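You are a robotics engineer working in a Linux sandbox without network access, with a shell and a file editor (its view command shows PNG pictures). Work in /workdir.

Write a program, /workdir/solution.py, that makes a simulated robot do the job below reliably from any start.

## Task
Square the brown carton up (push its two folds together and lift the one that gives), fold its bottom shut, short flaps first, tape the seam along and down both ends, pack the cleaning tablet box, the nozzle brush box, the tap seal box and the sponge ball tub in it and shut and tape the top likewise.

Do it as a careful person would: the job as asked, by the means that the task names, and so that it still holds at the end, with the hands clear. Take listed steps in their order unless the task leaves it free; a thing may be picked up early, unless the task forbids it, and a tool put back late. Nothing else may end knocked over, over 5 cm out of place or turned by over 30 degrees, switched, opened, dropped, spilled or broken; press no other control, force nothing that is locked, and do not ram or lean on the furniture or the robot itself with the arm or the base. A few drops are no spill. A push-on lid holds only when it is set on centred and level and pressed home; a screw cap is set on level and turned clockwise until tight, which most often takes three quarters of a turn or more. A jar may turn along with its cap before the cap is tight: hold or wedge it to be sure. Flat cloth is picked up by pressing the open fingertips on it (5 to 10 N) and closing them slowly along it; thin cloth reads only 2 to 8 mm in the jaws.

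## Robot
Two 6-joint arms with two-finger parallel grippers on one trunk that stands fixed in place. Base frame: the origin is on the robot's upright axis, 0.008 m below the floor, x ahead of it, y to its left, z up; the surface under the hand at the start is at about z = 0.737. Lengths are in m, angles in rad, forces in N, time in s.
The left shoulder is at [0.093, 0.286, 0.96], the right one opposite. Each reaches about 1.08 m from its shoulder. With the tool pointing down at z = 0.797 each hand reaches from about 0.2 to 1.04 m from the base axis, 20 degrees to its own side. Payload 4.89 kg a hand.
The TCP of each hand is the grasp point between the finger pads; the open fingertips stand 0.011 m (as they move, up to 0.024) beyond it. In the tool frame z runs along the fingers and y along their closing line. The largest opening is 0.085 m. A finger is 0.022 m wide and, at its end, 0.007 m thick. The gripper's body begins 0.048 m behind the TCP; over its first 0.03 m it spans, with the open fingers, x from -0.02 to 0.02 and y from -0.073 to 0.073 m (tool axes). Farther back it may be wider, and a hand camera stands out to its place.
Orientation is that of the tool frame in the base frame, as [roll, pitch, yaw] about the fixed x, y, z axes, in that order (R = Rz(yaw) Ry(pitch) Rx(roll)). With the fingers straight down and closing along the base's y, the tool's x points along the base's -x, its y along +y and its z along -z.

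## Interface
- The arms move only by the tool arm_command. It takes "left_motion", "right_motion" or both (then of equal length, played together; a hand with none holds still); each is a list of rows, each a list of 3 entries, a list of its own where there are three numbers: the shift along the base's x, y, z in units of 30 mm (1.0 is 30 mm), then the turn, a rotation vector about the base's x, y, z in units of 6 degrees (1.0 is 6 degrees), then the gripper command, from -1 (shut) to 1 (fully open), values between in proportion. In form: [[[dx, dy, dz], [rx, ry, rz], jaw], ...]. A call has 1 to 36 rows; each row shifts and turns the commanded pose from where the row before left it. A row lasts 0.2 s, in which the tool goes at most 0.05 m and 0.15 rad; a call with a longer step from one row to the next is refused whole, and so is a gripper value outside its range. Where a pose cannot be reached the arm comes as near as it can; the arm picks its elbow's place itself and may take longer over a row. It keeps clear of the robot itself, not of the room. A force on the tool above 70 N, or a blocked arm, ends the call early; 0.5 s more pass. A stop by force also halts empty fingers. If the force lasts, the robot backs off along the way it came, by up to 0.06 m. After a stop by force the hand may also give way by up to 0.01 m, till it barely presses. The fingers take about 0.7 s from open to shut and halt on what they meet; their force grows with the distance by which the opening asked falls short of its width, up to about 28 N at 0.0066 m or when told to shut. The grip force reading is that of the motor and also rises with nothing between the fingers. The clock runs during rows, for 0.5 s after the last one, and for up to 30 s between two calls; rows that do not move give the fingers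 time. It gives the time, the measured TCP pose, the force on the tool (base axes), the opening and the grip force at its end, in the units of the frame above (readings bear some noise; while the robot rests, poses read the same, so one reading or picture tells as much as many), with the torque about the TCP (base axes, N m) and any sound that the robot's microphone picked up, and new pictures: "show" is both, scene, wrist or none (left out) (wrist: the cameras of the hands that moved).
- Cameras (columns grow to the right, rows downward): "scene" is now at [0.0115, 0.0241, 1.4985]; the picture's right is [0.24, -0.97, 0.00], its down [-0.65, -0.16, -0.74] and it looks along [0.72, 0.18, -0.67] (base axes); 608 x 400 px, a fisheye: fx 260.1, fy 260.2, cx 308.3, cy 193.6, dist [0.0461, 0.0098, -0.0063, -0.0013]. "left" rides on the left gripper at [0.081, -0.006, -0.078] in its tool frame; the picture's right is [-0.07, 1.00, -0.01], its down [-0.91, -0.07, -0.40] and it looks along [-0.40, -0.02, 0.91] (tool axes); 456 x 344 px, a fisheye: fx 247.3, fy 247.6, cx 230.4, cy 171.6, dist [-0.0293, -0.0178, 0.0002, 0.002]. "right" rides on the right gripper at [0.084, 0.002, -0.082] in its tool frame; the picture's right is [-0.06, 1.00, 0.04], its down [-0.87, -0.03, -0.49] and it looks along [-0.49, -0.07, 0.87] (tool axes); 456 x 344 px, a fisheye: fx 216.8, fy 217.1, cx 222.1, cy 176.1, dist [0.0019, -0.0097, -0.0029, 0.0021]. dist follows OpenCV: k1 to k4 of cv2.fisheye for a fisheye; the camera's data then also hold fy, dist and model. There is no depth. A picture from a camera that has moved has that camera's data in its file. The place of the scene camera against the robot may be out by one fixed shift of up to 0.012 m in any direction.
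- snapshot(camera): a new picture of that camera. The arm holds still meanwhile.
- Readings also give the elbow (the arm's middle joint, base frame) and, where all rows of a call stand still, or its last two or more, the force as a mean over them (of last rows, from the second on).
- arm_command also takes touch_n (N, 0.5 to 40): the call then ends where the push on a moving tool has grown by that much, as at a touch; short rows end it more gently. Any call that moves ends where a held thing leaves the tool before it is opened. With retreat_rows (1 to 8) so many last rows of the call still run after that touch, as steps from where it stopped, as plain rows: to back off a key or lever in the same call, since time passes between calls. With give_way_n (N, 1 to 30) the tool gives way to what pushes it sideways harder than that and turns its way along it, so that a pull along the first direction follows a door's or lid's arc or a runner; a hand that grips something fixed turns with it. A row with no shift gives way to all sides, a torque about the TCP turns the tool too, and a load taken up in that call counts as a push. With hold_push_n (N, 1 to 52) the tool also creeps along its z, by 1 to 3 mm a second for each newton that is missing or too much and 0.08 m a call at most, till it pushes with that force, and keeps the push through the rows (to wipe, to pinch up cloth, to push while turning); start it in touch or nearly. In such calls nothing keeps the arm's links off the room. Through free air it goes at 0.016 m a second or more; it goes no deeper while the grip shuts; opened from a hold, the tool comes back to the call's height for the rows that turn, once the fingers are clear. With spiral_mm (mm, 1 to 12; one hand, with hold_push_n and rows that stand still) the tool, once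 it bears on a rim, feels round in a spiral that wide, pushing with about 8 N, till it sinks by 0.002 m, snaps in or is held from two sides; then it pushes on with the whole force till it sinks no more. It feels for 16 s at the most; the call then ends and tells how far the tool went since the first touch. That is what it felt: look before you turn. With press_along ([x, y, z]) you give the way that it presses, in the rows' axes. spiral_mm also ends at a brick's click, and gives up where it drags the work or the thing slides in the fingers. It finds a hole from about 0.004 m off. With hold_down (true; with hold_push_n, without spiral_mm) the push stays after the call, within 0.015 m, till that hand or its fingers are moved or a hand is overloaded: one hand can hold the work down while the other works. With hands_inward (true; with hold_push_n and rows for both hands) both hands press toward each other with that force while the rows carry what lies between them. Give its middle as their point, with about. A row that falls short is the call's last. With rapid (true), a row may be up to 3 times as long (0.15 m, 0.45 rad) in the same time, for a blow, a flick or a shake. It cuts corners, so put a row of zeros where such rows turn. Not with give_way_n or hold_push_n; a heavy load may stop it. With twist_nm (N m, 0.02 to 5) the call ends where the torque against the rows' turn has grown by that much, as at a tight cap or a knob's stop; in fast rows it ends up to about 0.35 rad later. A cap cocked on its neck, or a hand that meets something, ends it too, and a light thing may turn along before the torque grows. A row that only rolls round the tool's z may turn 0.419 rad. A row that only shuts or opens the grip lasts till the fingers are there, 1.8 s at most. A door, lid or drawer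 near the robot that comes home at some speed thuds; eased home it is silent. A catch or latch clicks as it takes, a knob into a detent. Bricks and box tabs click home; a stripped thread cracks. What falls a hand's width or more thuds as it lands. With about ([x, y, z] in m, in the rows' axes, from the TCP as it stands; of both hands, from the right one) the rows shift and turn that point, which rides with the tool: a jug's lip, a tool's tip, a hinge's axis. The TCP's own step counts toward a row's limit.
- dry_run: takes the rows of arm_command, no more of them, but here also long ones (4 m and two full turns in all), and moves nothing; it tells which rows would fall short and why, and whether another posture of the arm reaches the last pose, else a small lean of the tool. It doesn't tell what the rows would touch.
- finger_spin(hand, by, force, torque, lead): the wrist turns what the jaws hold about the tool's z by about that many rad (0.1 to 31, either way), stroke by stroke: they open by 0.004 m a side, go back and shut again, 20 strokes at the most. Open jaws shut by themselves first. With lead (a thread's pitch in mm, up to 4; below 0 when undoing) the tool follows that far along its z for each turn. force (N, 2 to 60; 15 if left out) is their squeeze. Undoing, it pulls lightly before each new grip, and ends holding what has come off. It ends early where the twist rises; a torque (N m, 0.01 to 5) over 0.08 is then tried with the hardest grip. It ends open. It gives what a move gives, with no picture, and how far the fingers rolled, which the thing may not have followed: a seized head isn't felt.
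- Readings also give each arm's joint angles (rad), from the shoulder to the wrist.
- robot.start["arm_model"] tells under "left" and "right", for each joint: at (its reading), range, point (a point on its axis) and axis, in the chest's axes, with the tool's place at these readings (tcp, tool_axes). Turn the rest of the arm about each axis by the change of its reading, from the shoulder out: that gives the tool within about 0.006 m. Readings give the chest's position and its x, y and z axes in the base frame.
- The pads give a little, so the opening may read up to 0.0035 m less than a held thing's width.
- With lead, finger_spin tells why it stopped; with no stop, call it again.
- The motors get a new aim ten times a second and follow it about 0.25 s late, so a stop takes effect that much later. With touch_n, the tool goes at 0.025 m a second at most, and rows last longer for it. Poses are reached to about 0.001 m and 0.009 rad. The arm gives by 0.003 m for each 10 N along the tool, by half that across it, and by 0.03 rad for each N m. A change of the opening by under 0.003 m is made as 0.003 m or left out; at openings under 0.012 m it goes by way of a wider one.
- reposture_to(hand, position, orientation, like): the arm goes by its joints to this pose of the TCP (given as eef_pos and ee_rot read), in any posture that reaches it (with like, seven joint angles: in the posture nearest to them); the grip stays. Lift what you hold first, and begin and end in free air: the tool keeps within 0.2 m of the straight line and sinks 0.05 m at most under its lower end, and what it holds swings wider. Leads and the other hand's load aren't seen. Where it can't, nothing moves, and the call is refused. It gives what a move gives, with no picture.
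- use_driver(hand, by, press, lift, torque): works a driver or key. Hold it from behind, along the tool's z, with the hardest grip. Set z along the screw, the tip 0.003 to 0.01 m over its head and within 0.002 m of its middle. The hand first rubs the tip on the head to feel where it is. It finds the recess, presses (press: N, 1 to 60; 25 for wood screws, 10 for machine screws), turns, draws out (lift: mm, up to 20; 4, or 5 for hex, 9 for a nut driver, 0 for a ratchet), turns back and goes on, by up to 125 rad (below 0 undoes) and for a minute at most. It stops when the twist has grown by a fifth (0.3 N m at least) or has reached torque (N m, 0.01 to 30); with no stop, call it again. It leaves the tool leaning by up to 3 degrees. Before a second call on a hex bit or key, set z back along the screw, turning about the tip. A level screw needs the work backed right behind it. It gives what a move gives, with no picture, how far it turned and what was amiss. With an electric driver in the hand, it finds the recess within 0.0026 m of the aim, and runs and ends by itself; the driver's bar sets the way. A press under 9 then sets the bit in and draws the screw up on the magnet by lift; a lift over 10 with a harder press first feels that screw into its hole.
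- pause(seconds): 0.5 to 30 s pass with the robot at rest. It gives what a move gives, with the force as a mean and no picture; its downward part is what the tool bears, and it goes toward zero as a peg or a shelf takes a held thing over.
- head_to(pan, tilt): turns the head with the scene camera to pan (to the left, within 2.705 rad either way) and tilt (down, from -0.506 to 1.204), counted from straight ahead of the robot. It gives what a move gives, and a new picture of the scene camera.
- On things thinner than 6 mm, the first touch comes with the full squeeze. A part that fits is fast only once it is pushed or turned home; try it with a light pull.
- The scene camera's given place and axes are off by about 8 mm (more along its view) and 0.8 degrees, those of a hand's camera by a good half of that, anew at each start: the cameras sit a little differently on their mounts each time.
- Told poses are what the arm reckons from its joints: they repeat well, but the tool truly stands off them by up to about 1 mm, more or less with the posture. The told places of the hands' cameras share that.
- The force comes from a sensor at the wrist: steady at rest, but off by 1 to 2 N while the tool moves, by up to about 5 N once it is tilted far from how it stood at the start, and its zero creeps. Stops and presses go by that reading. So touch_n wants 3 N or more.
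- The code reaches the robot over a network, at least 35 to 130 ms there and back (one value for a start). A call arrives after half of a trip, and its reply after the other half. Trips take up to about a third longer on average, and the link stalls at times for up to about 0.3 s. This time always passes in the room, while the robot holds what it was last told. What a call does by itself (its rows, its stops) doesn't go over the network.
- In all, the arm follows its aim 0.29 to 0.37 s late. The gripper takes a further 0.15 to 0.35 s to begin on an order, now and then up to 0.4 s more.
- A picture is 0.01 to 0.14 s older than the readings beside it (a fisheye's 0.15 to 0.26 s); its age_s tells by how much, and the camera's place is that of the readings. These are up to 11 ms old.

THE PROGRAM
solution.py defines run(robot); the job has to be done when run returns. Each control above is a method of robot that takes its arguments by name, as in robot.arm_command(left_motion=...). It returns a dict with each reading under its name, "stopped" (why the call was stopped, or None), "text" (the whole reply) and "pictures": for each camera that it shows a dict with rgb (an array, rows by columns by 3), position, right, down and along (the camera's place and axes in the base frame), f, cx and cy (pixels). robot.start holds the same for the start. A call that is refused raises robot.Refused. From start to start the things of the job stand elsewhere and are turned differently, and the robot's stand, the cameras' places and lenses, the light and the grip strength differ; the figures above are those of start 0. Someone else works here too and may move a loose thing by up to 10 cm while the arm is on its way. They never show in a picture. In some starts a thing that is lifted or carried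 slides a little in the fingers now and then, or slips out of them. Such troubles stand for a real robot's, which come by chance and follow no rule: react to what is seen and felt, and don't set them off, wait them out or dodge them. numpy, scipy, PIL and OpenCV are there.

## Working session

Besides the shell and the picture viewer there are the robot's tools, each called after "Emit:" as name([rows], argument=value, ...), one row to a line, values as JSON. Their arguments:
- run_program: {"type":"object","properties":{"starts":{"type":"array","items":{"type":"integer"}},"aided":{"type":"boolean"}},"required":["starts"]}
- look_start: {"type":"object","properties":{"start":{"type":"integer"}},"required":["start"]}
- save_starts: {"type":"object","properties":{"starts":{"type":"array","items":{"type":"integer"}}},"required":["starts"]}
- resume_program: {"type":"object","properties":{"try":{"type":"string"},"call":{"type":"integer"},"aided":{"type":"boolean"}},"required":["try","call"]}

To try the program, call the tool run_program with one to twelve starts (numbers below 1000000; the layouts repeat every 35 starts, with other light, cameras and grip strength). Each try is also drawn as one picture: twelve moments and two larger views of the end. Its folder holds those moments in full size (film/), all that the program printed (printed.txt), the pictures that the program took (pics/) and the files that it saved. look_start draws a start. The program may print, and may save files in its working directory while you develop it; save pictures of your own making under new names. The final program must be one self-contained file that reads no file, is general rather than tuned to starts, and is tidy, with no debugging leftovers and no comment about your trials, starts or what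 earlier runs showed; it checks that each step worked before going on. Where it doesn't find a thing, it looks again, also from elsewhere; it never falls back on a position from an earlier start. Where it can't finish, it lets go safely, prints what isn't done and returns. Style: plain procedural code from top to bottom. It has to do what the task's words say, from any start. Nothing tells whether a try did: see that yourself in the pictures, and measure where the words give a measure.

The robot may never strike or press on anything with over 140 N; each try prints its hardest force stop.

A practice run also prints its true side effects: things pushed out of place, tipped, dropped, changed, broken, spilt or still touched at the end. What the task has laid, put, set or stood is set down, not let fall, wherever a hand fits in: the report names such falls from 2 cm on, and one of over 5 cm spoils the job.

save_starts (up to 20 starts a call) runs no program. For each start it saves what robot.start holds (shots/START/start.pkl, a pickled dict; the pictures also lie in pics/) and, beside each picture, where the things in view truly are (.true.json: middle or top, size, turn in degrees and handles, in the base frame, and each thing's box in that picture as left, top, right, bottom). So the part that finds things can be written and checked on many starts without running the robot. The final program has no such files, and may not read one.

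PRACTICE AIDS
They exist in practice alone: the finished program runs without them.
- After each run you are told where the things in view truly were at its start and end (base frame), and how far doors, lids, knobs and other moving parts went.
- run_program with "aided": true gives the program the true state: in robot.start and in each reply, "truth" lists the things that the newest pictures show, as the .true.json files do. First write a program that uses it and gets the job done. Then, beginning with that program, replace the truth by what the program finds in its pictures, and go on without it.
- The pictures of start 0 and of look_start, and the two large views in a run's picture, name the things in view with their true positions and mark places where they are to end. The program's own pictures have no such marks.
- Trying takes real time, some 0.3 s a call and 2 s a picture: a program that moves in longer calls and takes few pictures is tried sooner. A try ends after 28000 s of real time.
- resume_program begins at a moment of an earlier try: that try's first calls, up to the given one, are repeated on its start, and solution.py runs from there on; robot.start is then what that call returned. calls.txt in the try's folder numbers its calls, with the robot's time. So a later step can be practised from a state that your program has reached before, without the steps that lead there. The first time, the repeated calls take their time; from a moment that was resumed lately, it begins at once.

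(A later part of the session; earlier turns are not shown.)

```bash
cd /workdir && cat src/d_carry.py src/e_turn.py
```

```text
# ---------------------------------------------------------------- gripping and carrying

STAND_OFF = shift(0, 0, -0.06)
WAY_IN = np.array([STAND_OFF, np.eye(4)])
OVER_FLAPS = 0.21


def look_again(name):
    """Looks at a thing that the hands have come to. Returns the small move from where it was thought to be to where it is."""
    expected, aims = place_of(name), dict(now["aim"])
    see(name)
    if not lies_near(place_of(name), expected, 0.02, 10) or not all(lies_near(aim(hand), aims[hand], 0.01, 5) for hand in HANDS):
        raise RuntimeError(f"the {name} has moved")
    return place_of(name) @ inverse(expected)


def arrive(name, routes):
    """Takes the hands to where their routes for a thing begin. Returns these routes for where the thing then is."""
    if len(routes) == 2:
        travel_both({hand: route[0] for hand, route in routes.items()})
    else:
        (hand, route), = routes.items()
        make_way(other(hand), route)
        travel(hand, route[0])
    moved = look_again(name)
    return {hand: moved @ route for hand, route in routes.items()}


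def balls_for(low, high, radius):
    """A grid of balls that fills a box."""
    steps = [np.linspace(a + radius * 0.7, b - radius * 0.7, math.ceil((b - a) / radius / 2.6) + (b - a < 2.6 * radius))
             for a, b in zip(low, high)]
    middles = np.stack(np.meshgrid(*steps), -1).reshape(-1, 3)
    return np.column_stack([middles, np.full(len(middles), radius)])


def rate_move(side, origin, grip, goal, gap):
    """Rates taking a thing with one hand, the left or the right one by the sign of side, and putting it down."""
    def rate_hand(hand):
        swing = np.linalg.norm(solve_joints(hand, taking[:, 0])[0] - solve_joints(hand, putting[:, 0])[0], axis=1, keepdims=True)
        with leaving_out("carton"):
            at_goal = rate({hand: putting}, {hand: gap})
        return np.hstack([rate({hand: taking}, {hand: gap}), at_goal, 0.05 - 0.005 * swing])

    taking, putting = origin @ grip @ WAY_IN, goal @ grip @ WAY_IN[[0, 1, 1]]
    putting[:, 2, 2, 3] = np.maximum(putting[:, 2, 2, 3], now["table"][2, 3] + OVER_FLAPS + 0.025)
    return np.where(side < 0, *map(rate_hand, HANDS))


def plan_move(name, grip_and_goal, gap, **ranges):
    """The hand, the grip and the goal that leave most room for moving a thing, and that room."""
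    with leaving_out(name):
        chosen, spare = search(lambda side, **settings: rate_move(side, place_of(name), *grip_and_goal(**settings), gap),
                               side=EITHER, **ranges)
    return hand_on(chosen.pop("side")), *grip_and_goal(**chosen), spare


def close_on(name, hand, route, width):
    """Goes round a thing of that width and shuts the jaws; on the goods step by step, and only till they hold."""
    if play({hand: arrive(name, {hand: route})[hand][:2]}, speed=0.07, touch_n=8):
        raise RuntimeError(f"the {hand} hand has met something on its way to the {name}")
    set_gaps(**{hand: width + 0.001 if name in GOODS else 0})
    while squeeze(hand) < 7 and now["gap"][hand] > max(width - 0.01, 0.004):
        set_gaps(**{hand: now["gap"][hand] - 0.003})
    if squeeze(hand) < 7 or abs(opening(hand) - width) > min(0.007, 0.8 * width):
        raise RuntimeError(f"the {hand} hand has missed the {name}")


def take(name, hand, grip, gap, width, balls):
    now["gap"][hand] = gap
    close_on(name, hand, place_of(name) @ grip @ WAY_IN, width)
    origin, _ = now["things"].pop(name)
    now["held"] = dict(name=name, hand=hand, origin=origin, width=opening(hand))
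    now["load"][hand] = inverse(grip), balls
    play({hand: [shift(0, 0, 0.05) @ aim(hand)]}, speed=0.1)


def still_held():
    return opening(now["held"]["hand"]) > 0.5 * now["held"]["width"] and squeeze(now["held"]["hand"]) > 3


def carry(goal):
    hand = now["held"]["hand"]
    travel(hand, goal @ inverse(now["load"][hand][0]), speed=0.2, spin=0.6)
    if not still_held():
        raise RuntimeError(f"the {now['held']['name']} has slipped out of the fingers")


def release(pose):
    """Opens the jaws and notes that what they held is now about there."""
    held, now["held"] = now["held"], None
    now["load"][held["hand"]] = None
    note(held["name"], pose)
    set_gaps(**{held["hand"]: held["width"] + (0.01 if held["name"] in GOODS else 0.027)})


def put(goal, rise=0.05):
    """Carries the held thing to above its goal, lowers it till it stands and leaves it there."""
    hand = now["held"]["hand"]
    pose = goal @ inverse(now["load"][hand][0])
    carry(shift(0, 0, rise) @ goal)
    if not play({hand: [shift(0, 0, 0.008) @ pose]}, speed=0.05, touch_n=9):
        play({hand: [shift(0, 0, -0.001) @ pose]}, speed=0.008, touch_n=7)
    if not lies_near(aim(hand), pose, 0.025, 5):
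        play({hand: [shift(0, 0, rise) @ pose]}, speed=0.05)
        raise RuntimeError(f"something is in the way of the {now['held']['name']}")
    release(goal)
    play({hand: [aim(hand) @ STAND_OFF]}, speed=0.08)


# ---------------------------------------------------------------- sliding

LEANING = dict(lean_x=(-50, 0, 50), lean_y=(-50, 0, 50), spin=(-180, 0, 180))


def sliding(name, x, y, yaw):
    """The poses of a thing on its straight way over the table to a place."""
    first_x, first_y, first_yaw, height = table_place(name)
    share = np.linspace(0, 1, 7)
    return on_table(first_x + (x - first_x) * share, first_y + (y - first_y) * share,
                    first_yaw + wrap(yaw - first_yaw) * share, height)


def fingertips_at(point, lean_x, lean_y, spin, gap=0.0):
    """The hand with its fingertips at a point (a shift), its wrist leaning along x and y and its camera at spin from x."""
    return point @ turn(X, -lean_y) @ turn(Y, lean_x) @ turn(Z, spin) @ DOWN @ shift(0, 0, -fingertip(gap))


def dragging(way, spot, lean_x, lean_y, spin):
    """The shut hand's route down onto a spot on a thing, along with it and up again."""
    pose = fingertips_at(np.eye(4), lean_x, lean_y, spin)
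    corner = (pose[..., :3, :2] @ (np.tanh(10 * pose[..., 2, :2]) * FINGERTIPS)[..., None])[..., 0]
    points = apply(way, spot)[..., [0, *range(7), 6], :] + np.outer([0.06, *[0] * 7, 0.06], Z)
    return shift(points + corner) @ pose


def drag(name, routes, newtons):
    """Presses fingertips on a thing and draws it over the table."""
    now["gap"].update(dict.fromkeys(routes, 0))
    routes = arrive(name, routes)
    free = {hand: feel(hand) for hand in routes}
    play({hand: [route[0], shift(0, 0, 0.004) @ route[1]] for hand, route in routes.items()}, speed=0.05)
    for hand, route in routes.items():
        route[:, 2, 3] += 0.004 - press(hand, -Z, newtons, 0.00035, free[hand], 0.018)
    play({hand: route[2:] for hand, route in routes.items()}, speed=0.05)


def note_slid(name, way):
    note(name, way[-1] @ inverse(way[0]) @ place_of(name))
    see(name)


def room_along(way, balls):
    """How far a sliding thing stays from the others at each moment; at first it may be as close as it lies."""
    room = np.min([box_distance(apply(way, balls[:, :3]), *box) - balls[:, 3] for box in loose_things() + furniture()[1:3]], (0, -1))
    return ROOM_NEEDED + 3 * room + np.maximum(0.03 - 3 * room[..., :1], 0) * np.linspace(1, 0, 7)


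# ---------------------------------------------------------------- squaring

SQUARING = dict(twist=EITHER, camera=EITHER, sway=(0, 0, 30))


def lifting_hand(place, angle, push, clear, twist, camera, sway):
    """The open right hand with one finger at the fold that gives and the other one clear above the upper wall."""
    lean, spin = 14, np.interp(angle, [14, 38], [90, 0])
    z = 2 * BOARD + WIDTH * sin(angle) + clear - OPEN * sin(lean) + 0.016 * sin(sway) * cos(spin)
    below = BOARD + WIDTH * sin(angle) - BOARD * cos(angle) - z
    x = (np.interp(angle, [20, 80], [-WIDTH / 2, 0]) + LENGTH / 2 + WIDTH * cos(angle) + BOARD * sin(angle) - push
         + FINGERTIPS[0] * sin(spin) - below * np.minimum(sin(lean) / cos(lean) * cos(spin), cos(angle) / sin(angle)))
    finger = shift(x, -0.015 * sin(spin), z) @ turn(X, -twist * sway) @ turn(Z, twist * spin)
    return place @ fingertips_at(finger @ shift(OPEN / 2 * vec(-cos(lean), 0, sin(lean))), lean, 0, 90 * camera, OPEN)


def stopping_hand(place, angle, push, rise):
    """The left hand with the sides of its fingers against the fold that stays on the table."""
    lean, up = np.interp(angle, [55, 102], [3, 26]), np.interp(angle, [65, 90], [0, 0.05])
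    x = np.interp(angle, [20, 80], [-WIDTH / 2, 0]) - LENGTH / 2 - BOARD * sin(angle) + up * cos(angle) + push
    z = 0.0005 + 2 * FINGERTIPS[0] * sin(np.minimum(lean, 13)) + up * sin(angle) + rise
    return place @ fingertips_at(shift(x, 0, z), -lean, 0, 180, 0.05) @ shift(FINGERTIPS[0], 0, 0)


def squaring_routes(place, **settings):
    """Both hands come down (2 poses), push and lift (5), open the carton (13) and bend it too far (4); the right comes back (6)."""
    opening_up = np.r_[np.linspace(18, 38, 5), np.linspace(46, 102, 8)]
    angle = np.r_[2, 2, 2, 4.3, 4.3, 7, 14, opening_up, 111, 119, 127, 135.5, 128, 118, 106, 96, 88, 85]
    push = np.r_[-10, -10, 4, 4, 14, 13, 6, np.interp(opening_up, [14, 40], [5, 1]), [-2] * 10] / 1000
    clear = np.r_[100, [11.5] * 5, 9, np.interp(opening_up, [14, 45, 92, 102], [9, 4, 2, -3]), [-1] * 4, 0, 0, 1, 4, 10, 60] / 1000
    left = stopping_hand(place, np.r_[angle[:20], 102, 102], np.r_[push[:20], -0.02, -0.07], np.r_[0.09, [0] * 19, 0.01, 0.14])
    return {"left": left, "right": lifting_hand(place, angle, push, clear, **settings)}


def rate_squaring(place, **settings):
    routes, gaps = squaring_routes(place, **settings), {"left": 0.05, "right": OPEN}
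    moments = [0, 1, 6, 8, 9, 10, 11, 14, 17, 19]
    return np.hstack([rate({"left": routes["left"][..., moments + [20, 21], :, :], "right": routes["right"][:, moments + [19, 19]]}, gaps),
                      rate({"right": routes["right"][:, [23, 29]]}, gaps)])


def slide_flat_carton():
    """Draws the flat carton with two fingertips to where both hands have room to square it."""
    x, y, yaw, height = table_place("carton")
    balls = balls_for(*now["things"]["carton"][1][0], 0.012) * vec(1, 1, 0, 0.7)
    balls = balls[(np.abs(balls[:, :2]) > 0.95 * balls[:, :2].max(0)).any(1)][::2]

    def rate_place(x, y, yaw, **settings):
        return np.hstack([rate_squaring(on_table(x, y, yaw), **settings), room_along(sliding("carton", x, y, yaw), balls)])

    def routes(across, **leans):
        return {hand: dragging(way @ turn(Z, across), vec(0.105 * side, 0, height), *(leans[hand + part] for part in LEANING))
                for hand, side in SIDE.items()}

    with leaving_out("carton"):
        goal, _ = search(rate_place, x=(0.1, x, 0.3), y=(0.3, y, 0.52), yaw=(-112, -90, -68), **SQUARING)
        way = sliding("carton", goal["x"], goal["y"], goal["yaw"])
        chosen = choose("slide the carton", lambda **settings: rate(routes(**settings), dict.fromkeys(HANDS, 0)),
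                        across=(-60, 0, 60), **{hand + part: span for hand in HANDS for part, span in LEANING.items()})
    drag("carton", routes(**chosen), 10)
    note_slid("carton", way)


def square_up():
    """Pushes the two folds together, lifts the one that gives and bends the corners on until they stay square."""
    def plan():
        place = on_table(*table_place("carton")[:3])
        with leaving_out("carton"):
            chosen, spare = search(lambda **settings: rate_squaring(place, **settings), **SQUARING)
        return squaring_routes(place, **chosen), spare

    for wanted in (0.028, 0.018):
        if abs(wrap(table_place("carton")[2] + 90)) > 28 or plan()[1] < wanted:
            slide_flat_carton()
    routes, spare = plan()
    if spare < ROOM_NEEDED:
        raise RuntimeError("there is no room to square the carton")
    now["gap"].update(left=0.05, right=OPEN)
    left, right = arrive("carton", routes).values()
    for first, last, speed in ((0, 2, 0.06), (2, 5, 0.03), (5, 7, 0.015)):
        play({"left": left[first:last], "right": right[first:last]}, speed)
    if play({"left": left[7:12], "right": right[7:12]}, speed=0.06, touch_n=20):
        play({"left": left[[1, 0]], "right": right[[1, 0]]}, speed=0.04)
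        raise RuntimeError("the fold does not give")
    play({"left": left[12:20], "right": right[12:20]}, speed=0.06)
    play({"left": left[20:]})
    note_folds(0, 102)
    make_way("left", right[20:24])
    play({"right": right[20:24]}, speed=0.06)
    now["robot"].pause(seconds=12)
    play({"right": right[24:]}, speed=0.06)
    note_folds(0, 92)
    note("carton", on_table(*table_place("carton")[:3], HALF[2]))
    see("carton")
    if abs(folds(0) - 90) > 15:
        raise RuntimeError("the carton does not stay square")


# ---------------------------------------------------------------- turning the carton

def carry_to_stand(end):
    """Takes the carton by a long flap of one end and stands it at the work place with that end up."""
    (low, high), = now["things"]["carton"][1]
    hinges, balls = carton_boards(now["shapes"]["carton"])[0][3 + flaps(end, True)], balls_for(low, high, 0.025)
    ranges = dict(second=EITHER, camera=EITHER, about=EITHER, along=(-0.04, 0, 0.04), slant=(-50, 0, 50))

    def grip_and_goal(second, along, slant, camera, about):
        grip = (hinges[1 * (second > 0)] @ shift(along, FLAP - 0.006, 0) @ turn(Z, slant)
                @ frame((0, 0, 0), -Y, X) @ turn(Z, 90 - 90 * camera))
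        return grip, now["stand"] @ turn(Z, 90 - 90 * about) @ shift(0, 0, high[1] if end == BOTTOM else -low[1]) @ turn(X, 90 * end)

    def rate_place(x, y, yaw, side, **settings):
        way = sliding("carton", x, y, yaw)
        way = way @ inverse(way[:, :1]) @ place_of("carton")
        return np.hstack([rate_move(side, way[:, -1:], *grip_and_goal(**settings), 0.04), room_along(way, balls)])

    hand, grip, goal, spare = plan_move("carton", grip_and_goal, 0.04, **ranges)
    if spare < ROOM_NEEDED:
        x, y, yaw, _ = table_place("carton")
        with leaving_out("carton"):
            handy, _ = search(rate_place, x=(0.1, x, 0.3), y=(0.3, y, 0.52), yaw=yaw + vec(-40, 0, 40), side=EITHER, **ranges)
        slide_carton(on_table(handy["x"], handy["y"], handy["yaw"]), 0.02)
        hand, grip, goal, spare = plan_move("carton", grip_and_goal, 0.04, **ranges)
    if spare < ROOM_NEEDED:
        raise RuntimeError("there is no room to stand the carton up")
    make_way(other(hand), [place_of("carton") @ grip @ STAND_OFF, goal @ grip @ STAND_OFF])
    take("carton", hand, grip, 0.04, BOARD, balls)
    put(goal)
    see("carton")


def clamp_and_move(way, tipped):
    """Both hands clamp the carton by its ends and take the line between them along a way, tipping it by these angles."""
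    moments = [0, 0, *range(len(way)), -1, -1]
    way, tipped = shift(0, 0, np.r_[0.09, np.zeros(len(way) + 2), 0.1]) @ way[moments], tipped[moments]
    apart = np.r_[0.02, 0.02, [-0.003] * (len(way) - 4), 0.02, 0.02]
    spans = {"_rock": (-60, -tipped[-1] / 3, 30), "_lean": (20, 25, 60), "_camera": EITHER}

    def routes(**settings):
        poses = {}
        for hand, side in SIDE.items():
            rock, lean, camera = (settings[hand + part] for part in spans)
            point = way @ shift(side * (HALF[0] + apart + FINGERTIPS[0] * cos(lean)), 0, 0)
            poses[hand] = fingertips_at(point, side * lean, rock + np.minimum(tipped, 55), 90 - 90 * side * camera, 0.01)
        return poses

    def rating(**settings):
        return rate(routes(**settings), now["gap"], work=[(way @ turn(X, -tipped) @ clamped, *now["things"]["carton"][1][0])])

    now["gap"].update(left=0.01, right=0.01)
    clamped = inverse(way[1]) @ place_of("carton")
    with leaving_out("carton"):
        chosen = choose("clamp the carton", rating, **{hand + part: span for hand in HANDS for part, span in spans.items()})
    play(arrive("carton", routes(**chosen)), speed=0.05, spin=0.3)
    note("carton", way[-2] @ turn(X, -tipped[-1]) @ clamped)
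    see("carton")


def lay_down():
    """Tips the carton off its flaps onto its side; once it is past its balance, the table turns it between the fingers."""
    angles = vec(0, 0, 20, 38, 55, 66, 78, 90)
    z = 0.115 * cos(angles) + HALF[2] * sin(angles) + vec(0, 0.012, 0.012, 0.01, 0, 0, 0, -0.002)
    y = np.interp(angles, [0, 55, 66, 90], [0, -0.04, -0.018, -0.015])
    clamp_and_move(lid_frame() @ shift(0, y, z - HALF[1] - SHUT), angles)


def slide_carton(goal, tolerance=0.012):
    """Slides the squared carton to a place on the table, unless it is there."""
    def middle():
        return lid_frame() @ shift(0, 0, -SHUT)

    goal = goal @ shift(0, 0, table_place("carton")[3]) @ turn(Z, 180 * (goal[:3, 0] @ middle()[:3, 0] < 0))
    for distance in (tolerance, 2 * tolerance):
        if not lies_near(middle(), goal, distance, 400 * tolerance):
            clamp_and_move(np.array([blend(middle(), goal, share) for share in np.linspace(0, 1, 5)]), np.zeros(5))
    if not lies_near(middle(), goal, 0.025, 8):
        raise RuntimeError("the carton does not stand where it should")


def stand_up(end, tolerance=0.012):
    """Sees to it that the carton stands at the work place with this end up."""
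    if place_of("carton")[2, 1] * end < -0.9:
        slide_carton(now["stand"])
        lay_down()
    if place_of("carton")[2, 1] * end < 0.9:
        carry_to_stand(end)
    if place_of("carton")[2, 1] * end < 0.9:
        raise RuntimeError("the carton has fallen over")
    slide_carton(now["stand"], tolerance)
```

```bash
cd /workdir && cat src/f_fold.py src/g_tape.py src/i_pack.py src/z_run.py
```

```text
# ---------------------------------------------------------------- folding

FOLDING = {"swap": EITHER, **{hand + part: span for hand in HANDS for part, span in (
    ("_x0", (-15, 15, 35)), ("_x1", (-15, 15, 35)), ("_y0", (-20, 0, 20)), ("_y1", (-25, 0, 25)), ("_spin", (-100, 0, 100)))}}
SET = 0.58  # The share of a bend that a crease keeps.


def walls(lid, long_top):
    """The carton's four sides as boxes, the long ones up to a height over the lid."""
    half = [vec(HALF[0], BOARD / 2, 0), vec(BOARD / 2, HALF[2], 0)]
    return [(lid @ shift(sign * middle), -size - HEIGHT * Z, size + top * Z) for sign in (1, -1)
            for middle, size, top in zip((Y * (WIDTH + BOARD) / 2, X * (LENGTH + BOARD) / 2), half, (long_top, 0))]


def folding_routes(lid, long, first, angle, swap, **leans):
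    """For two opposite flaps, each hand's way down behind its flap (2 poses), round with it (7) and off it again (3).

    The fingers sweep from the first angle to the other one. They slide toward the hinge, which presses the carton down."""
    hinge, depth = (WIDTH / 2, BOARD) if long else (LENGTH / 2, 2 * BOARD)
    way = np.sign(angle)
    angles = np.r_[first, np.linspace(first, angle, 8), 0.75 * angle, 0.45 * angle, 0.45 * angle]
    radius = np.interp(way * angles, [-25, 0, 60], [0.067, 0.063, 0.055])
    off = BOARD * (way > 0) + np.r_[np.zeros(10), 0.006, 0.006]
    heights = np.r_[0.1, (radius * cos(angles))[1:-1], 0.09] - depth
    folded = np.clip(way * angles / 90, 0, 1)
    poses = {}
    for hand, side in SIDE.items():
        out = side * np.asarray(swap)[..., None] * (Y if long else X)
        first_x, last_x, first_y, last_y, spin = (leans[hand + part] for part in ("_x0", "_x1", "_y0", "_y1", "_spin"))
        pose = fingertips_at(np.eye(4), side * (first_x + (last_x - first_x) * folded),
                             first_y + (last_y - first_y) * folded, spin + 90 - 90 * side)
        normal = cos(angles)[:, None] * out + np.outer(sin(angles), Z)
        corner = np.abs((normal[..., None, :] @ pose[..., :3, :2])[..., 0, :]) @ FINGERTIPS
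        point = (hinge - radius * sin(angles))[:, None] * out + np.outer(heights, Z)
        poses[hand] = lid @ shift(point + way * (off + corner)[..., None] * normal) @ pose
    return poses


def fold_pair(end, long, angle, seconds):
    """Bends two opposite flaps at once, so that their pushes cancel, and holds them until the creases have set."""
    lid, way = lid_frame(), np.sign(angle)
    first = way * ((way * folds(flaps(end, long))).min() - 22)
    sides = walls(lid, FLAP - BOARD if not long and folds(flaps(end, True)).max() > -12 else 0)

    def rating(**settings):
        return rate(folding_routes(lid, long, first, angle, **settings), now["gap"], work=sides)

    now["gap"].update(left=0, right=0)
    with leaving_out("carton"):
        chosen = choose("fold the flaps", rating, **FOLDING)
    poses = arrive("carton", folding_routes(lid, long, first, angle, **chosen))
    if play({hand: route[:6] for hand, route in poses.items()}, speed=0.07, touch_n=22):
        play({hand: route[:1] for hand, route in poses.items()}, speed=0.07)
        raise RuntimeError("the flaps are jammed")
    play({hand: route[6:9] for hand, route in poses.items()}, speed=0.07)
    now["robot"].pause(seconds=seconds)
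    play({hand: route[9:] for hand, route in poses.items()}, speed=0.07)
    check_folds(flaps(end, long), SET * angle)


def check_folds(which, angle):
    before = now["shapes"]["carton"]
    note_folds(which, angle)
    see("carton", before, *[with_folds(flap, before[flap]) for flap in which])
    if np.abs(folds(which) - angle).max() > 20:
        raise RuntimeError("a flap has not stayed folded")


def fold_bottom():
    """The long flaps only pass over short ones that lie level, so these are bent well into the carton first."""
    stand_up(BOTTOM)
    if folds(flaps(BOTTOM, True)).max() < 25:
        if folds(flaps(BOTTOM, False)).min() < 30:
            fold_pair(BOTTOM, False, 100, 0.5)
        fold_pair(BOTTOM, False, 154, 14)
    fold_pair(BOTTOM, True, 92, 12)


def fold_long_over_goods():
    """Over the goods the short flaps spring up, so the right hand holds both down until the left has shut a long one on them."""
    lid, first = lid_frame(), folds(flaps(TOP, True)).min() - 22

    def routes(aside, lean, camera, **settings):
        side = settings["swap"]
        return (fingertips_at(lid @ shift(0, side * aside, vec(0.1, -0.022)), 0, side * lean, 90 * camera, OPEN),
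                *folding_routes(lid, True, first, 93, **settings).values())

    def rating(**settings):
        astride, left, right = routes(**settings)
        flared = lid @ shift(0, settings["swap"] * HALF[2], 0) @ turn(X, -15 * settings["swap"]), -HALF[0] * X, vec(HALF[0], 0, FLAP)
        return np.hstack([rate({"left": left[:, [*range(9), 8]], "right": astride[:, [0, *[1] * 8, 0]]},
                               {"left": 0, "right": OPEN}, work=[flared, *walls(lid, 0)]),
                          rate({"left": left[:, [8] * 9 + [9, 10, 11]], "right": right}, {"left": 0, "right": 0})])

    with leaving_out("carton"):
        chosen = choose("shut the top", rating, aside=(0.025, 0.032, 0.04), lean=(-10, 0, 25), camera=EITHER, **FOLDING)
    astride, left, right = routes(**chosen)
    now["gap"].update(left=0, right=OPEN)
    left, right = arrive("carton", {"left": left, "right": np.concatenate([astride, right])}).values()
    astride, right = right[:2], right[2:]
    if play({"right": astride}, speed=0.06, touch_n=16) or play({"left": left[:6]}, speed=0.07, touch_n=22):
        play({"left": left[:1], "right": astride[:1]}, speed=0.07)
        raise RuntimeError("the flaps are jammed")
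    play({"left": left[6:9]}, speed=0.07)
    play({"right": astride[:1]}, speed=0.08)
    now["gap"]["right"] = 0
    travel("right", right[0])
    play({"right": right[1:9]}, speed=0.07)
    now["robot"].pause(seconds=12)
    play({"left": left[9:], "right": right[9:]}, speed=0.07)
    note_folds(flaps(TOP, False), 87)
    check_folds(flaps(TOP, True), SET * 90)


def fold_top():
    stand_up(TOP)
    if folds(flaps(TOP, True)).max() < 25:
        fold_pair(TOP, False, 114, 14)
        fold_long_over_goods()
    else:
        fold_pair(TOP, True, 92, 12)


# ---------------------------------------------------------------- taping

TAIL, HANDLE = 0.05, 0.0224
HEEL = 44  # With the hand tilted this far, the handle bears on the palm and the gun cannot sag in the jaws.
HOLDING = dict(ahead_x=(-0.09, -0.05, -0.02), ahead_lean=(-40, -15, 0), ahead_spin=(-35, 0, 35),
               aside_x=(-0.08, 0, 0.08), aside_lean_x=(-45, 0, 45), aside_lean_y=(0, 30, 55), aside_spin=(-60, 80, 220))


def gun_grip(tilt=HEEL, camera=1):
    return shift(-0.042 - 0.02 * sin(tilt), -0.0175, 0) @ turn(Y, -tilt) @ DOWN @ turn(Z, 90 - 90 * camera)


def roller_at(lid, x, z, pitch):
    """The gun upright over the seam, its roller's axle at x and z, its handle raised by pitch from the drawing direction."""
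    return lid @ shift(x, 0, z) @ turn(Y, pitch) @ turn(X, 90) @ shift(-ROLLER)


def strip(lid):
    """The gun's way up the first end and onto the lid, and from there along the seam and down the far end."""
    end = HALF[0]
    onto = [(end + x, z, 90) for x, z in ((0.04, -TAIL), (-0.002, -TAIL), (-0.002, -0.008), (0.009, 0.003), (0.005, 0.012),
                                          (-0.004, 0.009), (-0.05, 0.009))]
    along = [*[(x, 0.009, pitch) for x, pitch in ((0.02, 87), (-0.02, 77), (-0.06, 63))],
             *[(-end - x, z, 42) for x, z in ((-0.005, 0.007), (0.003, 0.007), (0.012, 0.006), (0.018, -0.003), (0.005, -0.003),
                                              (0.018, -0.003), (0.018, -0.015), (0.005, -0.015), (0.005, -TAIL))]]
    cut = [(-end - 0.006, -TAIL, 54), (-end - 0.04, -TAIL + 0.01, 60)]
    return [roller_at(lid, *np.transpose(part)) for part in (onto, along, cut)]


def holding_poses(lid, ahead_x, ahead_lean, ahead_spin, aside_x, aside_lean_x, aside_lean_y, aside_spin):
    """The free hand astride the seam ahead of the gun, and then beside the seam."""
    return (fingertips_at(lid @ shift(ahead_x, 0, -FINGERTIPS[0] * sin(ahead_lean)) @ turn(Z, ahead_spin), ahead_lean, 0, 0, 0.07),
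            fingertips_at(lid @ shift(aside_x, 0.056, 0.005), aside_lean_x, aside_lean_y, aside_spin))


def rate_taping(lid, grip, **holding):
    onto, along, cut = strip(lid)
    routes = onto[..., [0, 5, 6], :, :], np.concatenate([onto[..., 6:, :, :], along, cut], -3)
    ahead, aside = holding_poses(lid, **holding)
    return np.hstack([rate({"left": route @ grip, "right": pose}, {"left": 0.022, "right": gap},
                           {"left": (inverse(grip), GUN_BALLS[:-2])}, [shut_box(lid)])
                      for route, pose, gap in zip(routes, (shift(0, 0, vec(0.075, 0, 0)) @ ahead, aside), (0.07, 0))])


def rate_fetching(lid, gun):
    return rate({"left": gun @ gun_grip() @ WAY_IN}, {"left": 0.05}, work=[shut_box(lid, 0.065)])


def lay_out_work():
    """Works out where the carton has to stand for both seams to be taped, and where the gun is to lie meanwhile."""
    rim = balls_for(-vec(HALF[0], HALF[2], 0), vec(HALF[0], HALF[2], 0.03), 0.012)[:, :3]

    def rate_stand(x, y, yaw, **settings):
        room = np.min([box_distance(apply(on_table(x, y, yaw), rim), *box).min(-1) for box in loose_things()], 0)
        return np.hstack([room] + [rate_taping(on_table(x, y, yaw, height + SHUT), gun_grip(), **settings) for height in (SHUT, HALF[1])])

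    def rate_rest(x, y, yaw):
        gun = on_table(x, y, yaw, GUN_HEIGHT)
        middles = apply(gun, GUN_BALLS[:, :3])
        bench = now["table"], vec(0.03, 0.15, 0), vec(0.4, 0.6, 0.1)
        room = [(box_distance(middles, *box) - GUN_BALLS[:, 3]).min(-1) + slack for box, slack in ((bench, 0.025), (furniture()[1], 0))]
        return np.hstack(room + [rate_fetching(now["stand"] @ shift(0, 0, HALF[1] + SHUT), gun)])

    with leaving_out("carton", "gun"):
        stand = choose("work on the carton", rate_stand, x=(0.11, 0.115, 0.2), y=(0.3, 0.38, 0.47),
                       yaw=(-160, -155 - heading(now["table"][:3, 0]), -80), **HOLDING)
        now["stand"] = on_table(stand["x"], stand["y"], stand["yaw"])
        rest = choose("lay the gun ready", rate_rest, x=(0.04, 0.07, 0.25), y=(0.05, 0.065, 0.1), yaw=(-35, 0, 35))
    now["gun's rest"] = rest["x"], rest["y"], rest["yaw"]


def slide_gun(x, y, yaw):
    """Takes the gun by its handle and draws it over the table to a place."""
    way = sliding("gun", x, y, yaw)

    def route(tilt, camera):
        return way[[0, *range(7), 6]] @ shift(0, 0, 0.011 * cos(2 * tilt)) @ gun_grip(tilt, camera) @ WAY_IN[[0, *[1] * 7, 0]]

    with leaving_out("gun"):
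        chosen = choose("slide the gun", lambda side, **grip: rate_either(side, route(**grip), 0.05),
                        side=EITHER, camera=EITHER, tilt=(0, 15, 35))
    hand = hand_on(chosen["side"])
    now["gap"][hand] = 0.05
    close_on("gun", hand, route(chosen["tilt"], chosen["camera"]), HANDLE)
    way = sliding("gun", x, y, yaw)
    poses = route(chosen["tilt"], chosen["camera"])
    play({hand: shift(0, 0, 0.001) @ poses[1:-1]}, speed=0.06, spin=0.35)
    set_gaps(**{hand: 0.05})
    play({hand: poses[-1:]}, speed=0.08)
    note_slid("gun", way)
    if not lies_near(place_of("gun"), way[-1], 0.02, 10):
        raise RuntimeError("the gun does not lie where it should")


def fetch_gun(lid):
    """The left hand takes the gun to the seam's first end. Returns its grip, as seen there."""
    rest, grip = place_of("gun"), gun_grip()
    first = strip(lid)[0][0]
    make_way("right", [rest @ grip @ STAND_OFF, first @ grip])
    take("gun", "left", grip, 0.05, HANDLE, GUN_BALLS)
    carry(first)
    gun = see_off_table("gun", measured("left") @ inverse(grip), "left")
    if gun is None or not lies_near(gun, first, 0.025, 14):
        raise RuntimeError("the gun does not sit right in the hand")
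    now["load"]["left"] = inverse(measured("left")) @ gun, GUN_BALLS
    return inverse(gun) @ measured("left")


def draw_tape(end, grip):
    """The right hand holds the flaps shut while the left one draws the tape up one end, along the seam and down the other."""
    lid = lid_frame()
    with leaving_out("carton"):
        holding = choose("tape the seam", lambda **holding: rate_taping(lid, grip, **holding), **HOLDING)
    now["gap"]["right"] = 0.07
    travel("right", shift(0, 0, 0.075) @ holding_poses(lid, **holding)[0])
    look_again("carton")
    ahead, aside = holding_poses(lid_frame(), **holding)
    play({"right": shift(0, 0, vec(0.075, -0.009)) @ ahead}, speed=0.05)
    note_folds(flaps(end, True), 90)
    look_again("carton")
    lid, free = lid_frame(), feel("left")
    play({"left": strip(lid)[0][:2] @ grip}, speed=0.04)
    lid = lid @ shift(-press("left", -lid[:3, 0], 8, 0.0016, free, 0.02), 0, 0)
    play({"left": strip(lid)[0][2:6] @ grip}, speed=0.04)
    grip = shift(press("left", -Z, 6, 0.0005, free, 0.012), 0, 0) @ grip
    onto, along, cut = strip(lid)
    play({"left": onto[6:] @ grip}, speed=0.05)
    play({"right": [shift(0, 0, 0.03) @ ahead]}, speed=0.05)
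    now["gap"]["right"] = 0
    travel("right", shift(0, 0, 0.03) @ aside)
    play({"right": [shift(0, 0, -0.008) @ aside]}, speed=0.05)
    play({"left": along @ grip}, speed=0.05)
    play({"left": cut @ grip}, speed=0.05, spin=0.25)
    play({"right": [shift(0, 0, 0.04) @ aside]}, speed=0.08)


def check_tape(end):
    """Looks from both ends whether the flaps stay shut and the seam and the ends are more orange than the board beside them."""
    lid, shares = lid_frame(), []
    band = np.array([(HALF[0], 0, -z) for z in (0.012, 0.02, 0.028)] + [(x, 0, -0.002) for x in (0.1, 0.08, 0.06, 0.04, 0.02)])
    for side in SIDE.values():
        out = lid @ turn(Z, 90 - 90 * side)
        hand = go_and_view(HANDS, apply(out, band[3]), distance=(0.17, 0.2, 0.28), elevation=(35, 50, 62),
                           bearing=heading(out[:3, 0]) + vec(-35, 0, 35), facing=heading(out[:3, 0]) + vec(120, 180, 240))
        picture, = take_pictures(hand)
        points = apply(into_camera(picture) @ out, band[:, None] + np.outer([-0.01, 0.01, -0.045, 0.045], Y))
        orange = sample(picture, picture["tones"], points)[0] @ vec(1, 0, -1)
        shares += list(orange[:, :2].min(1) - orange[:, 2:].mean(1))
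    now["support"] = np.array(shares)
    see("carton", with_folds(flaps(end, True), SET * 90))
    if folds(flaps(end, True)).min() < 80 or np.sort(shares)[1] < 0.15:
        raise RuntimeError("the tape does not lie along the seam and down both ends")
    note_folds(np.r_[flaps(end, False), flaps(end, True)], 90)


def tape_seam(end):
    stand_up(end, 0.005)
    if not lies_near(place_of("gun"), on_table(*now["gun's rest"], GUN_HEIGHT), 0.025, 12):
        slide_gun(*now["gun's rest"])
    grip = fetch_gun(lid_frame())
    draw_tape(end, grip)
    rest = now["held"]["origin"]
    make_way("right", [rest @ grip @ STAND_OFF, aim("left")])
    put(rest)
    check_tape(end)


def put_gun_back():
    """Slides the parcel clear of the table's edge and of the gun's place, and the gun back there."""
    slide_carton(on_table(0.18, max(now["gun's place"][1] + 0.33, 0.42), heading(now["stand"][:3, 0] @ now["table"][:3, :3])))
    slide_gun(*now["gun's place"])


# ---------------------------------------------------------------- packing
# The open hand only fits in along the carton's middle, so the goods go in two stacks.

STACK_AT = {SEALS: 0.066, TUB: 0.066, TABLETS: -0.036, BRUSHES: -0.036}
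BELOW = {TUB: SEALS, BRUSHES: TABLETS}


def goods_grip(name, half, spin, lean):
    spin = spin if name == TUB else 90 - 90 * spin
    return fingertips_at(turn(Z, spin) @ shift(0, 0, half[2] - 0.018), lean, 0, 0, 2 * half[1]), spin


def pack(name):
    """Sets one of the goods down on its stack in the carton. Returns False if no hand has room to take it."""
    half = now["shapes"][name]
    x, gap = STACK_AT[name], min(2 * half[1] + 0.018, OPEN)
    floor = 2 * BOARD + sum(height for packed, height in now["packed"].items() if STACK_AT[packed] == x)
    lid = lid_frame()

    def grip_and_goal(spin, lean):
        grip, spin = goods_grip(name, half, spin, lean)
        return grip, lid @ shift(x, 0, floor + half[2] - 2 * SHUT) @ turn(Z, 180 * (x > 0) - spin)

    hand, grip, goal, spare = plan_move(name, grip_and_goal, gap, lean=(4, 7, 14) if x > 0 else (-8, 0, 6),
                                        spin=(-180, 0, 180) if name == TUB else EITHER)
    if spare < 0.022:
        return False
    rise = shift(0, 0, OVER_FLAPS - floor)
    make_way(other(hand), [place_of(name) @ grip @ STAND_OFF, goal @ grip, rise @ goal @ grip])
    take(name, hand, grip, gap, 2 * half[1], balls_for(-half, half, 0.015))
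    carry(rise @ goal)
    goal = look_again("carton") @ goal
    put(goal, rise[2, 3])
    play({hand: [rise @ goal @ grip]}, speed=0.08)
    if see_off_table(name, goal, hand) is None:
        raise RuntimeError(f"the {name} does not lie where it was put")
    now["packed"][name] = 2 * half[2]
    del now["things"][name]
    return True


def slide_clear(name):
    """Draws one of the goods to where a hand can take it. Returns False if there is no room for that."""
    half = now["shapes"][name]
    x, y, yaw, height = table_place(name)
    balls = balls_for(-half, half, 0.012)

    def rating(side, x, y, **leans):
        way = sliding(name, x, y, yaw)
        grips = [rate({hand: way[:, -1:] @ goods_grip(SEALS, half, spin, 4)[0] @ WAY_IN}, {hand: OPEN}).min(1, keepdims=True)
                 for hand in HANDS for spin in (1, -1)]
        return np.hstack([rate_either(side, dragging(way, height * Z, **leans), 0), room_along(way, balls), np.max(grips, 0) - 0.015])

    with leaving_out(name):
        chosen, spare = search(rating, side=EITHER, x=(0.06, x, 0.36), y=(0.45, y, 0.75), **LEANING)
    if spare < ROOM_NEEDED:
        return False
    hand, way = hand_on(chosen.pop("side")), sliding(name, chosen.pop("x"), chosen.pop("y"), yaw)
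    drag(name, {hand: dragging(way, height * Z, **chosen)}, 7)
    note_slid(name, way)
    return True


def pack_next():
    """Packs one more of the goods, the lower ones of the stacks first if they can be had."""
    stand_up(TOP)
    if folds(flaps(TOP, True)).max() > -8:
        fold_pair(TOP, True, -45, 4)
    waiting = [name for name in GOODS if name not in now["packed"]]
    due = [name for name in waiting if BELOW.get(name) not in waiting]
    for _ in range(4 if waiting else 0):
        for names in (due, waiting):
            if any(pack(name) for name in names):
                return
            if any(slide_clear(name) for name in names):
                break
    if waiting:
        raise RuntimeError("no hand has room to take the " + " or the ".join(waiting))


# ---------------------------------------------------------------- the job

def let_go():
    """After a mishap: puts down what a hand holds and takes both hands up."""
    now["aim"] = {hand: measured(hand) for hand in HANDS}
    for hand in HANDS:
        if not now["load"][hand]:
            set_gaps(**{hand: min(opening(hand) + 0.01, OPEN)})
        if measured(hand)[2, 3] < now["table"][2, 3] + 0.25:
            play({hand: [aim(hand) @ shift(0, 0, -0.04)]}, speed=0.05)
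    if now["held"] and still_held():
        put(now["held"]["origin"])
    elif now["held"]:
        name = now["held"]["name"]
        release(now["held"]["origin"])
        see(name)


def steps():
    return [("finding the things", survey),
            ("laying out the work", lay_out_work),
            ("laying the tape gun ready", lambda: slide_gun(*now["gun's rest"])),
            ("squaring the carton", square_up),
            ("standing it bottom up", lambda: stand_up(BOTTOM)),
            ("folding the bottom", fold_bottom),
            ("taping the bottom", lambda: tape_seam(BOTTOM)),
            ("turning the carton over", lambda: stand_up(TOP)),
            *[("packing the goods", pack_next)] * len(GOODS),
            ("folding the top", fold_top),
            ("taping the top", lambda: tape_seam(TOP)),
            ("putting the tape gun back", put_gun_back),
            ("taking the hands away", clear_view)]


def attempt(what, step):
    """Tries a step, again after a mishap. Returns whether it worked."""
    for count in range(4):
        try:
            if count:
                let_go()
            step()
            return True
        except (RuntimeError, now["robot"].Refused) as trouble:
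            print(f"Trouble while {what}: {trouble}")
    return False


def run(robot):
    begin(robot)
    waiting = steps()
    while waiting and attempt(*waiting[0]):
        waiting.pop(0)
    if waiting:
        attempt("letting go", let_go)
        print("Not done: " + ", ".join(dict(waiting)))
    else:
        print("The carton is packed and taped.")
```

```bash
cd /workdir && cat dev/hy.py dev/x2.py dev/mk.sh dev/st.sh dev/ed.py; ls; ls -d */0[78]* | tail -20
```

```text
# vision-driven run that only logs against the truth
import traceback
LOOKS = [0]; STRICT = False; QUIET = .0125
def true_carton():
    K, th = true_K(); B = K @ shift(.075 * cos(th), 0, .0035 + .075 * sin(th)); f = now['shapes']['carton'].copy(); f[0] = th
    for i, k in enumerate('%s %s flap' % (w, e) for e in ('bottom', 'top') for w in ('left', 'right', 'front', 'back')):
        if k in TRUTH and TRUTH[k]['n'] == now['robot'].n: f[i + 1] = TRUTH[k]['now']
    return B, f
def off(a, b):
    d, r = step_between(a, b); return '(%.0f %.0f %.0f|%.0f)' % (*(d * 1000), np.degrees(np.linalg.norm(r)))
_take = take_pictures
def take_pictures(*cameras):
    n0 = now['robot'].n; P = _take(*cameras); n = now['robot'].n
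    for t in TRUTH.values():
        if t['n'] > n0: t['n'] = n
    LOOKS[0] += 1; f = sys._getframe(1)
    dump('look%03d.pkl' % LOOKS[0], what=f.f_locals.get('name', f.f_code.co_name), shapes=f.f_locals.get('shapes', ()), pose=f.f_locals.get('pose'), truth={k: t for k, t in TRUTH.items() if t['n'] == n}, by=' '.join(sys._getframe(i).f_code.co_name for i in (1, 2, 3)),
         pictures={p['camera']: dict({k: v for k, v in p.items() if k not in ('tones', 'balls')}, rgb=cv2.imencode('.png', p['rgb'])[1]) for p in P})
    return P
def versus(name, pose):
    try:
        if name == 'carton': P, f = true_carton(); e = np.abs(f - now['shapes'][name]).max()
        else:
            P = true_things({k: t for k, t in TRUTH.items() if t['n'] == now['robot'].n or name in GOODS or 'stand' not in now})[name][0]; e = 0
            if name == TUB or name == 'gun' and now['held']: P[:3, :3] = pose[:3, :3]
            if name in GOODS and P[:3, 0] @ pose[:3, 0] < 0: P = P @ turn(Z, 180)
    except Exception: return ''
    return ('' if lies_near(P, pose, .004, 2.5) else ' ERR' + off(P, pose)) + (' fold%.0f' % e if e > 7 else '')
_track = track
def track(name, pictures, *a):
    old = now['things'].get(name); ok = _track(name, pictures, *a); msg = ''
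    if ok and old and name != 'leaflet' and not lies_near(old[0], place_of(name), .012, 6): msg += ' moved' + off(old[0], place_of(name))
    if ok and len(pictures) > 1 and ('stand' in now or len(pictures) > 3): msg += versus(name, place_of(name))
    if msg or now['support'] < .5: print('  L%d %s %.2f%s' % (LOOKS[0], name[:3], now['support'], msg))
    return ok
_sot = see_off_table
def see_off_table(name, pose, hand):
    P = _sot(name, pose, hand); msg = '' if P is None else versus(name, P) + ('' if lies_near(P, pose, .005, 3) else ' slid' + off(pose, P))
    if msg or now['support'] < .5: print('  L%d off-table %s %.2f%s' % (LOOKS[0], name[:3], now['support'], msg))
    return P
_cal = calibrate
def calibrate(*a):
    try: _cal(*a)
    finally:
        s = sorted(map(tuple, now['support'])); now['support'] = 0
        if s[1][1] < .62 or s[1][0] - s[0][0] < .08: print('cal', *np.ravel(s), end=' ')
_see = see
def see(name, *shapes):
    if np.size(now.get('support', 0)) > 2: print('  tape', *np.sort(now['support'])[[0, 1, 8]].round(2), 'rip', now['heard'].count('rip'), 'snap', now['heard'].count('snap')); now['heard'] = ''
    _see(name, *shapes)
_steps = steps
def steps():
    def wrapped(i, name, step):
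        def f():
            now['reading'] = now['robot'].pause(seconds=.5)
            if i not in DONE: dump('s%d.pkl' % i, step=i); print('S%d@%d' % (i, now['robot'].n), end=' '); DONE.add(i)
            try: step()
            except Exception as e:
                print('[%d] L%d' % (now['robot'].n, LOOKS[0]), '/'.join(f.name for f in traceback.extract_tb(e.__traceback__)[1:]), end=' '); raise
            if i == 0: print('table %.4f' % now['table'][2, 3], end=' ')
        return name, f
    return [wrapped(i, *s) for i, s in enumerate(_steps())][FIRST[0]:globals().get('LAST', 99)]
DONE = set(); FIRST = [0]; _begin = begin
def begin(robot):
    _begin(Spy(robot))
    if 'STATE' in globals():
        import base64, zlib
        n, extra = pickle.loads(zlib.decompress(base64.b64decode(STATE))); n.pop('reading'); now.update(n); FIRST[0] = extra['step']
LAST = 7; VERBOSE = False
def lg(tag):
    f = feel('left') - FREE[0]; snap('scene', 'left'); L = lid_frame(); e = (measured('left')[:3, 3] - aim('left')[:3, 3]) @ L[:3, :3]
    g = apply(inverse(L), TRUTH['red tape gun']['centre']); h = apply(inverse(L) @ measured('left') @ now['load']['left'][0], [(0, 0, 0), ROLLER])
    print(tag, 'roller', (h[1] * 1000).round(0), 'F', (f @ L[:3, :3]).round(1), 'gun', ((g - h[0]) * 1000).round(0), 'car', (apply(inverse(L), true_carton()[0][:3, 3]) * 1000).round(0), 'R', (force('right') @ L[:3, :3]).round(0), now['heard'][6:]); now['heard'] = ''
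FREE = [0]
def run(robot):
    begin(robot); grip = inverse(now['load']['left'][0]); lid = lid_frame()
    with leaving_out("carton"):
        holding = choose("tape the seam", lambda **holding: rate_taping(lid, grip, **holding), **HOLDING)
    ahead, aside = holding_poses(lid_frame(), **holding)
    look_again("carton")
    lid, free = lid_frame(), feel("left"); FREE[0] = free
    def slow(R, **k):
        play({"left": R}, **k); lg('')
    play({"left": strip(lid)[0][:2] @ grip}, speed=0.04)
    d = press("left", -lid[:3, 0], 8, 0.0016, free, 0.02); lid = lid @ shift(-d, 0, 0); lg('%.4f' % d)
    R = strip(lid)[0] @ grip; slow(R[2:6], speed=.04)
    d = press("left", -Z, 6, 0.0005, free, 0.012); grip = shift(d, 0, 0) @ grip; lg('%.4f' % d)
    onto, along, cut = strip(lid)
    slow(onto[6:] @ grip, speed=0.05)
    play({"right": [shift(0, 0, 0.03) @ ahead]}, speed=0.05)
    now["gap"]["right"] = 0
    travel("right", shift(0, 0, 0.03) @ aside)
    play({"right": [shift(0, 0, -0.008) @ aside]}, speed=0.05)
    lg('aside'); slow(along @ grip, speed=0.05)
    slow(cut @ grip, speed=0.05, spin=0.25)
#!/bin/bash
# usage: mk.sh exp.py  -> solution.py from core + debug + experiment
cd /workdir; cat src/[a-z]_*.py dev/dbg.py "$@" > solution.py; python3 -m py_compile solution.py
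#!/bin/bash
# usage: st.sh run name -> dev/state.py and the call number to resume from
cd /workdir; python3 - "$@" <<'P'
import sys, glob, base64, zlib, pickle
d = glob.glob('runs/%s*' % sys.argv[1])[0]; n, x = pickle.load(open(glob.glob(d + '/**/%s.pkl' % sys.argv[2], recursive=True)[0], 'rb'))
x.pop('pictures', 0); x.setdefault('step', int(sys.argv[3]) if len(sys.argv) > 3 else 0)
open('dev/state.py', 'w').write('STATE = %r\n' % base64.b64encode(zlib.compress(pickle.dumps((n, x)))).decode())
t = n['reading']['clock']
print(d, min((abs(float(l.split()[1]) - t), l) for l in open(d + '/calls.txt') if 'pause' in l)[1])
P
def ed(path, *pairs):
    s = open('/workdir/' + path).read()
    for a, b in zip(pairs[::2], pairs[1::2]):
        if isinstance(a, tuple):
            i = s.index(a[0]); j = s.index(a[1], i) if a[1] else len(s); s = s[:i] + b + s[j:]
        else:
            assert a in s, a
            s = s.replace(a, b)
    open('/workdir/' + path, 'w').write(s)
__pycache__
dev
pics
runs
shots
solution.py
src
start0
way.pkl
runs/075_start4
runs/076_start22
runs/076_start4
runs/077_start22
runs/077_start4
runs/078_start15
runs/078_start22
runs/078_start29
runs/078_start7
runs/079_start22
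runs/080_start22
runs/081_start22
runs/082_start22
runs/083_start22
runs/084_start22
runs/085_start10
runs/085_start19
runs/085_start34
runs/085_start92
runs/086_start10
```

Emit:
resume_program(try="085_start19", call=288, aided=true)

```text
start 19: the program ran to its end; ended at 897 s after 41 calls; force stops 0; side effects: parcel front bottom is still touched; parcel gun is still touched; picture: runs/087_start19/film.png
truly, at the start (base frame, m): brown carton middle [0.67, 0.18, 0.733], turned -108.0 degrees; cleaning tablet box middle [0.821, 0.021, 0.746], turned 38.0 degrees; brown carton inside top [0.628, 0.194, 0.809], turned -108.0 degrees; nozzle brush box middle [0.852, 0.255, 0.743], turned 136.0 degrees; tap seal box middle [0.948, 0.225, 0.743], turned -84.0 degrees; sponge ball tub middle [0.807, 0.361, 0.75], turned 94.0 degrees; red tape gun middle [0.463, -0.197, 0.76], turned 33.0 degrees; brown carton left bottom flap middle [0.6, 0.24, 0.739], turned to 0.0 degrees (shut 90.0, open 0.0); brown carton back wall middle [0.624, 0.038, 0.742], turned to 178.0 degrees (shut 90.0, open 0.0); brown carton back bottom flap middle [0.539, 0.065, 0.742], turned to 0.0 degrees (shut 90.0, open 0.0); brown carton left wall middle [0.681, 0.214, 0.739], turned to 2.0 degrees (shut 90.0, open 0.0); brown carton back top flap middle [0.708, 0.01, 0.742], turned to 0.0 degrees (shut 90.0, open 0.0); brown carton front bottom flap middle [0.585, 0.208, 0.733], turned to 0.0 degrees (shut 90.0, open 0.0); brown carton left top flap middle [0.762, 0.187, 0.739], turned to 0.0 degrees (shut 90.0, open 0.0); brown carton front top flap middle [0.754, 0.153, 0.733], turned to 0.0 degrees (shut 90.0, open 0.0)
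truly, at the end (base frame, m): brown carton middle [0.481, -0.061, 0.857], turned 2.0 degrees; cleaning tablet box middle [0.821, 0.021, 0.746], turned 38.0 degrees; brown carton inside top [0.479, 0.016, 0.902], turned 2.0 degrees; nozzle brush box middle [0.852, 0.255, 0.743], turned 136.0 degrees; tap seal box middle [0.948, 0.225, 0.743], turned -84.0 degrees; sponge ball tub middle [0.807, 0.361, 0.75], turned 94.0 degrees; brown carton front bottom flap middle [0.48, -0.023, 0.908], turned to 90.4 degrees (shut 90.0, open 0.0); brown carton left bottom flap middle [0.405, 0.013, 0.903], turned to 91.9 degrees (shut 90.0, open 0.0); red tape gun middle [0.658, 0.02, 1.019], turned 179.0 degrees; brown carton left wall middle [0.367, 0.013, 0.857], turned to 89.7 degrees (shut 90.0, open 0.0); brown carton back bottom flap middle [0.478, 0.054, 0.908], turned to 90.4 degrees (shut 90.0, open 0.0); brown carton right bottom flap middle [0.553, 0.018, 0.903], turned to 91.7 degrees (shut 90.0, open 0.0); brown carton front top flap middle [0.481, -0.061, 0.768], turned to -0.4 degrees (shut 90.0, open 0.0); brown carton back wall middle [0.477, 0.093, 0.857], turned to 90.3 degrees (shut 90.0, open 0.0); brown carton left top flap middle [0.367, 0.013, 0.772], turned to 0.0 degrees (shut 90.0, open 0.0); brown carton right wall middle [0.591, 0.019, 0.857], turned to 89.8 degrees (shut 90.0, open 0.0)
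truly, parts that move: brown carton left bottom flap turns from 90 (shut) to 0 (open) degrees: 0 at the start, 0 to 151.5 on the way, 91.9 at the end; brown carton back wall turns from 90 (shut) to 0 (open) degrees: 178 at the start, 45 to 178 on the way, 90.3 at the end; brown carton back bottom flap turns from 90 (shut) to 0 (open) degrees: 0 at the start, -3.1 to 90.4 on the way, 90.4 at the end; brown carton left wall turns from 90 (shut) to 0 (open) degrees: 2 at the start, 2 to 135 on the way, 89.7 at the end; brown carton back top flap turns from 90 (shut) to 0 (open) degrees: 0 at the start, -0.1 to 2.6 on the way, 1.8 at the end; brown carton front bottom flap turns from 90 (shut) to 0 (open) degrees: 0 at the start, 0 to 90.4 on the way, 90.4 at the end; brown carton left top flap turns from 90 (shut) to 0 (open) degrees: 0 at the start, 0 to 0 on the way, 0 at the end; brown carton front top flap turns from 90 (shut) to 0 (open) degrees: 0 at the start, -0.8 to 1.2 on the way, -0.4 at the end
0.0000 roller [123.   2. -52.] F [8.2 0.1 0.3] gun [ 2.  0. -0.] car [  1.   0. -53.] R [-1.  0. 13.]  rip
 roller [111.  -0.   9.] F [ 2.3 -0.3  3.4] gun [ 2. -0.  0.] car [  1.   0. -53.] R [-1.  0. 13.]  ripheard: rip
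0.0012 roller [111.  -0.   9.] F [ 3.5 -0.5  6. ] gun [ 2. -0.  0.] car [  1.   0. -54.] R [-2.  0. 13.] 
 roller [63.  2. 11.] F [ 1.5 -0.   7.3] gun [ 3.  0. -1.] car [  1.   0. -54.] R [-1.  1. 13.]  rip
aside roller [62.  2. 11.] F [ 0.7 -0.4 -0.1] gun [ 2.  1. -0.] car [  1.   1. -54.] R [ 1. -0. 24.] 
 roller [-127.    3.  -52.] F [-7.9 -0.3  0.8] gun [ 1. -0.  0.] car [  1.   1. -54.] R [ 2.  0. 25.]  rip, rip, rip, ripheard: rip, rip
 roller [-152.    2.  -39.] F [ 0.6 -0.2 -1. ] gun [ 2. -1. -0.] car [  1.   0. -53.] R [ 2. -0. 24.]  snap
```

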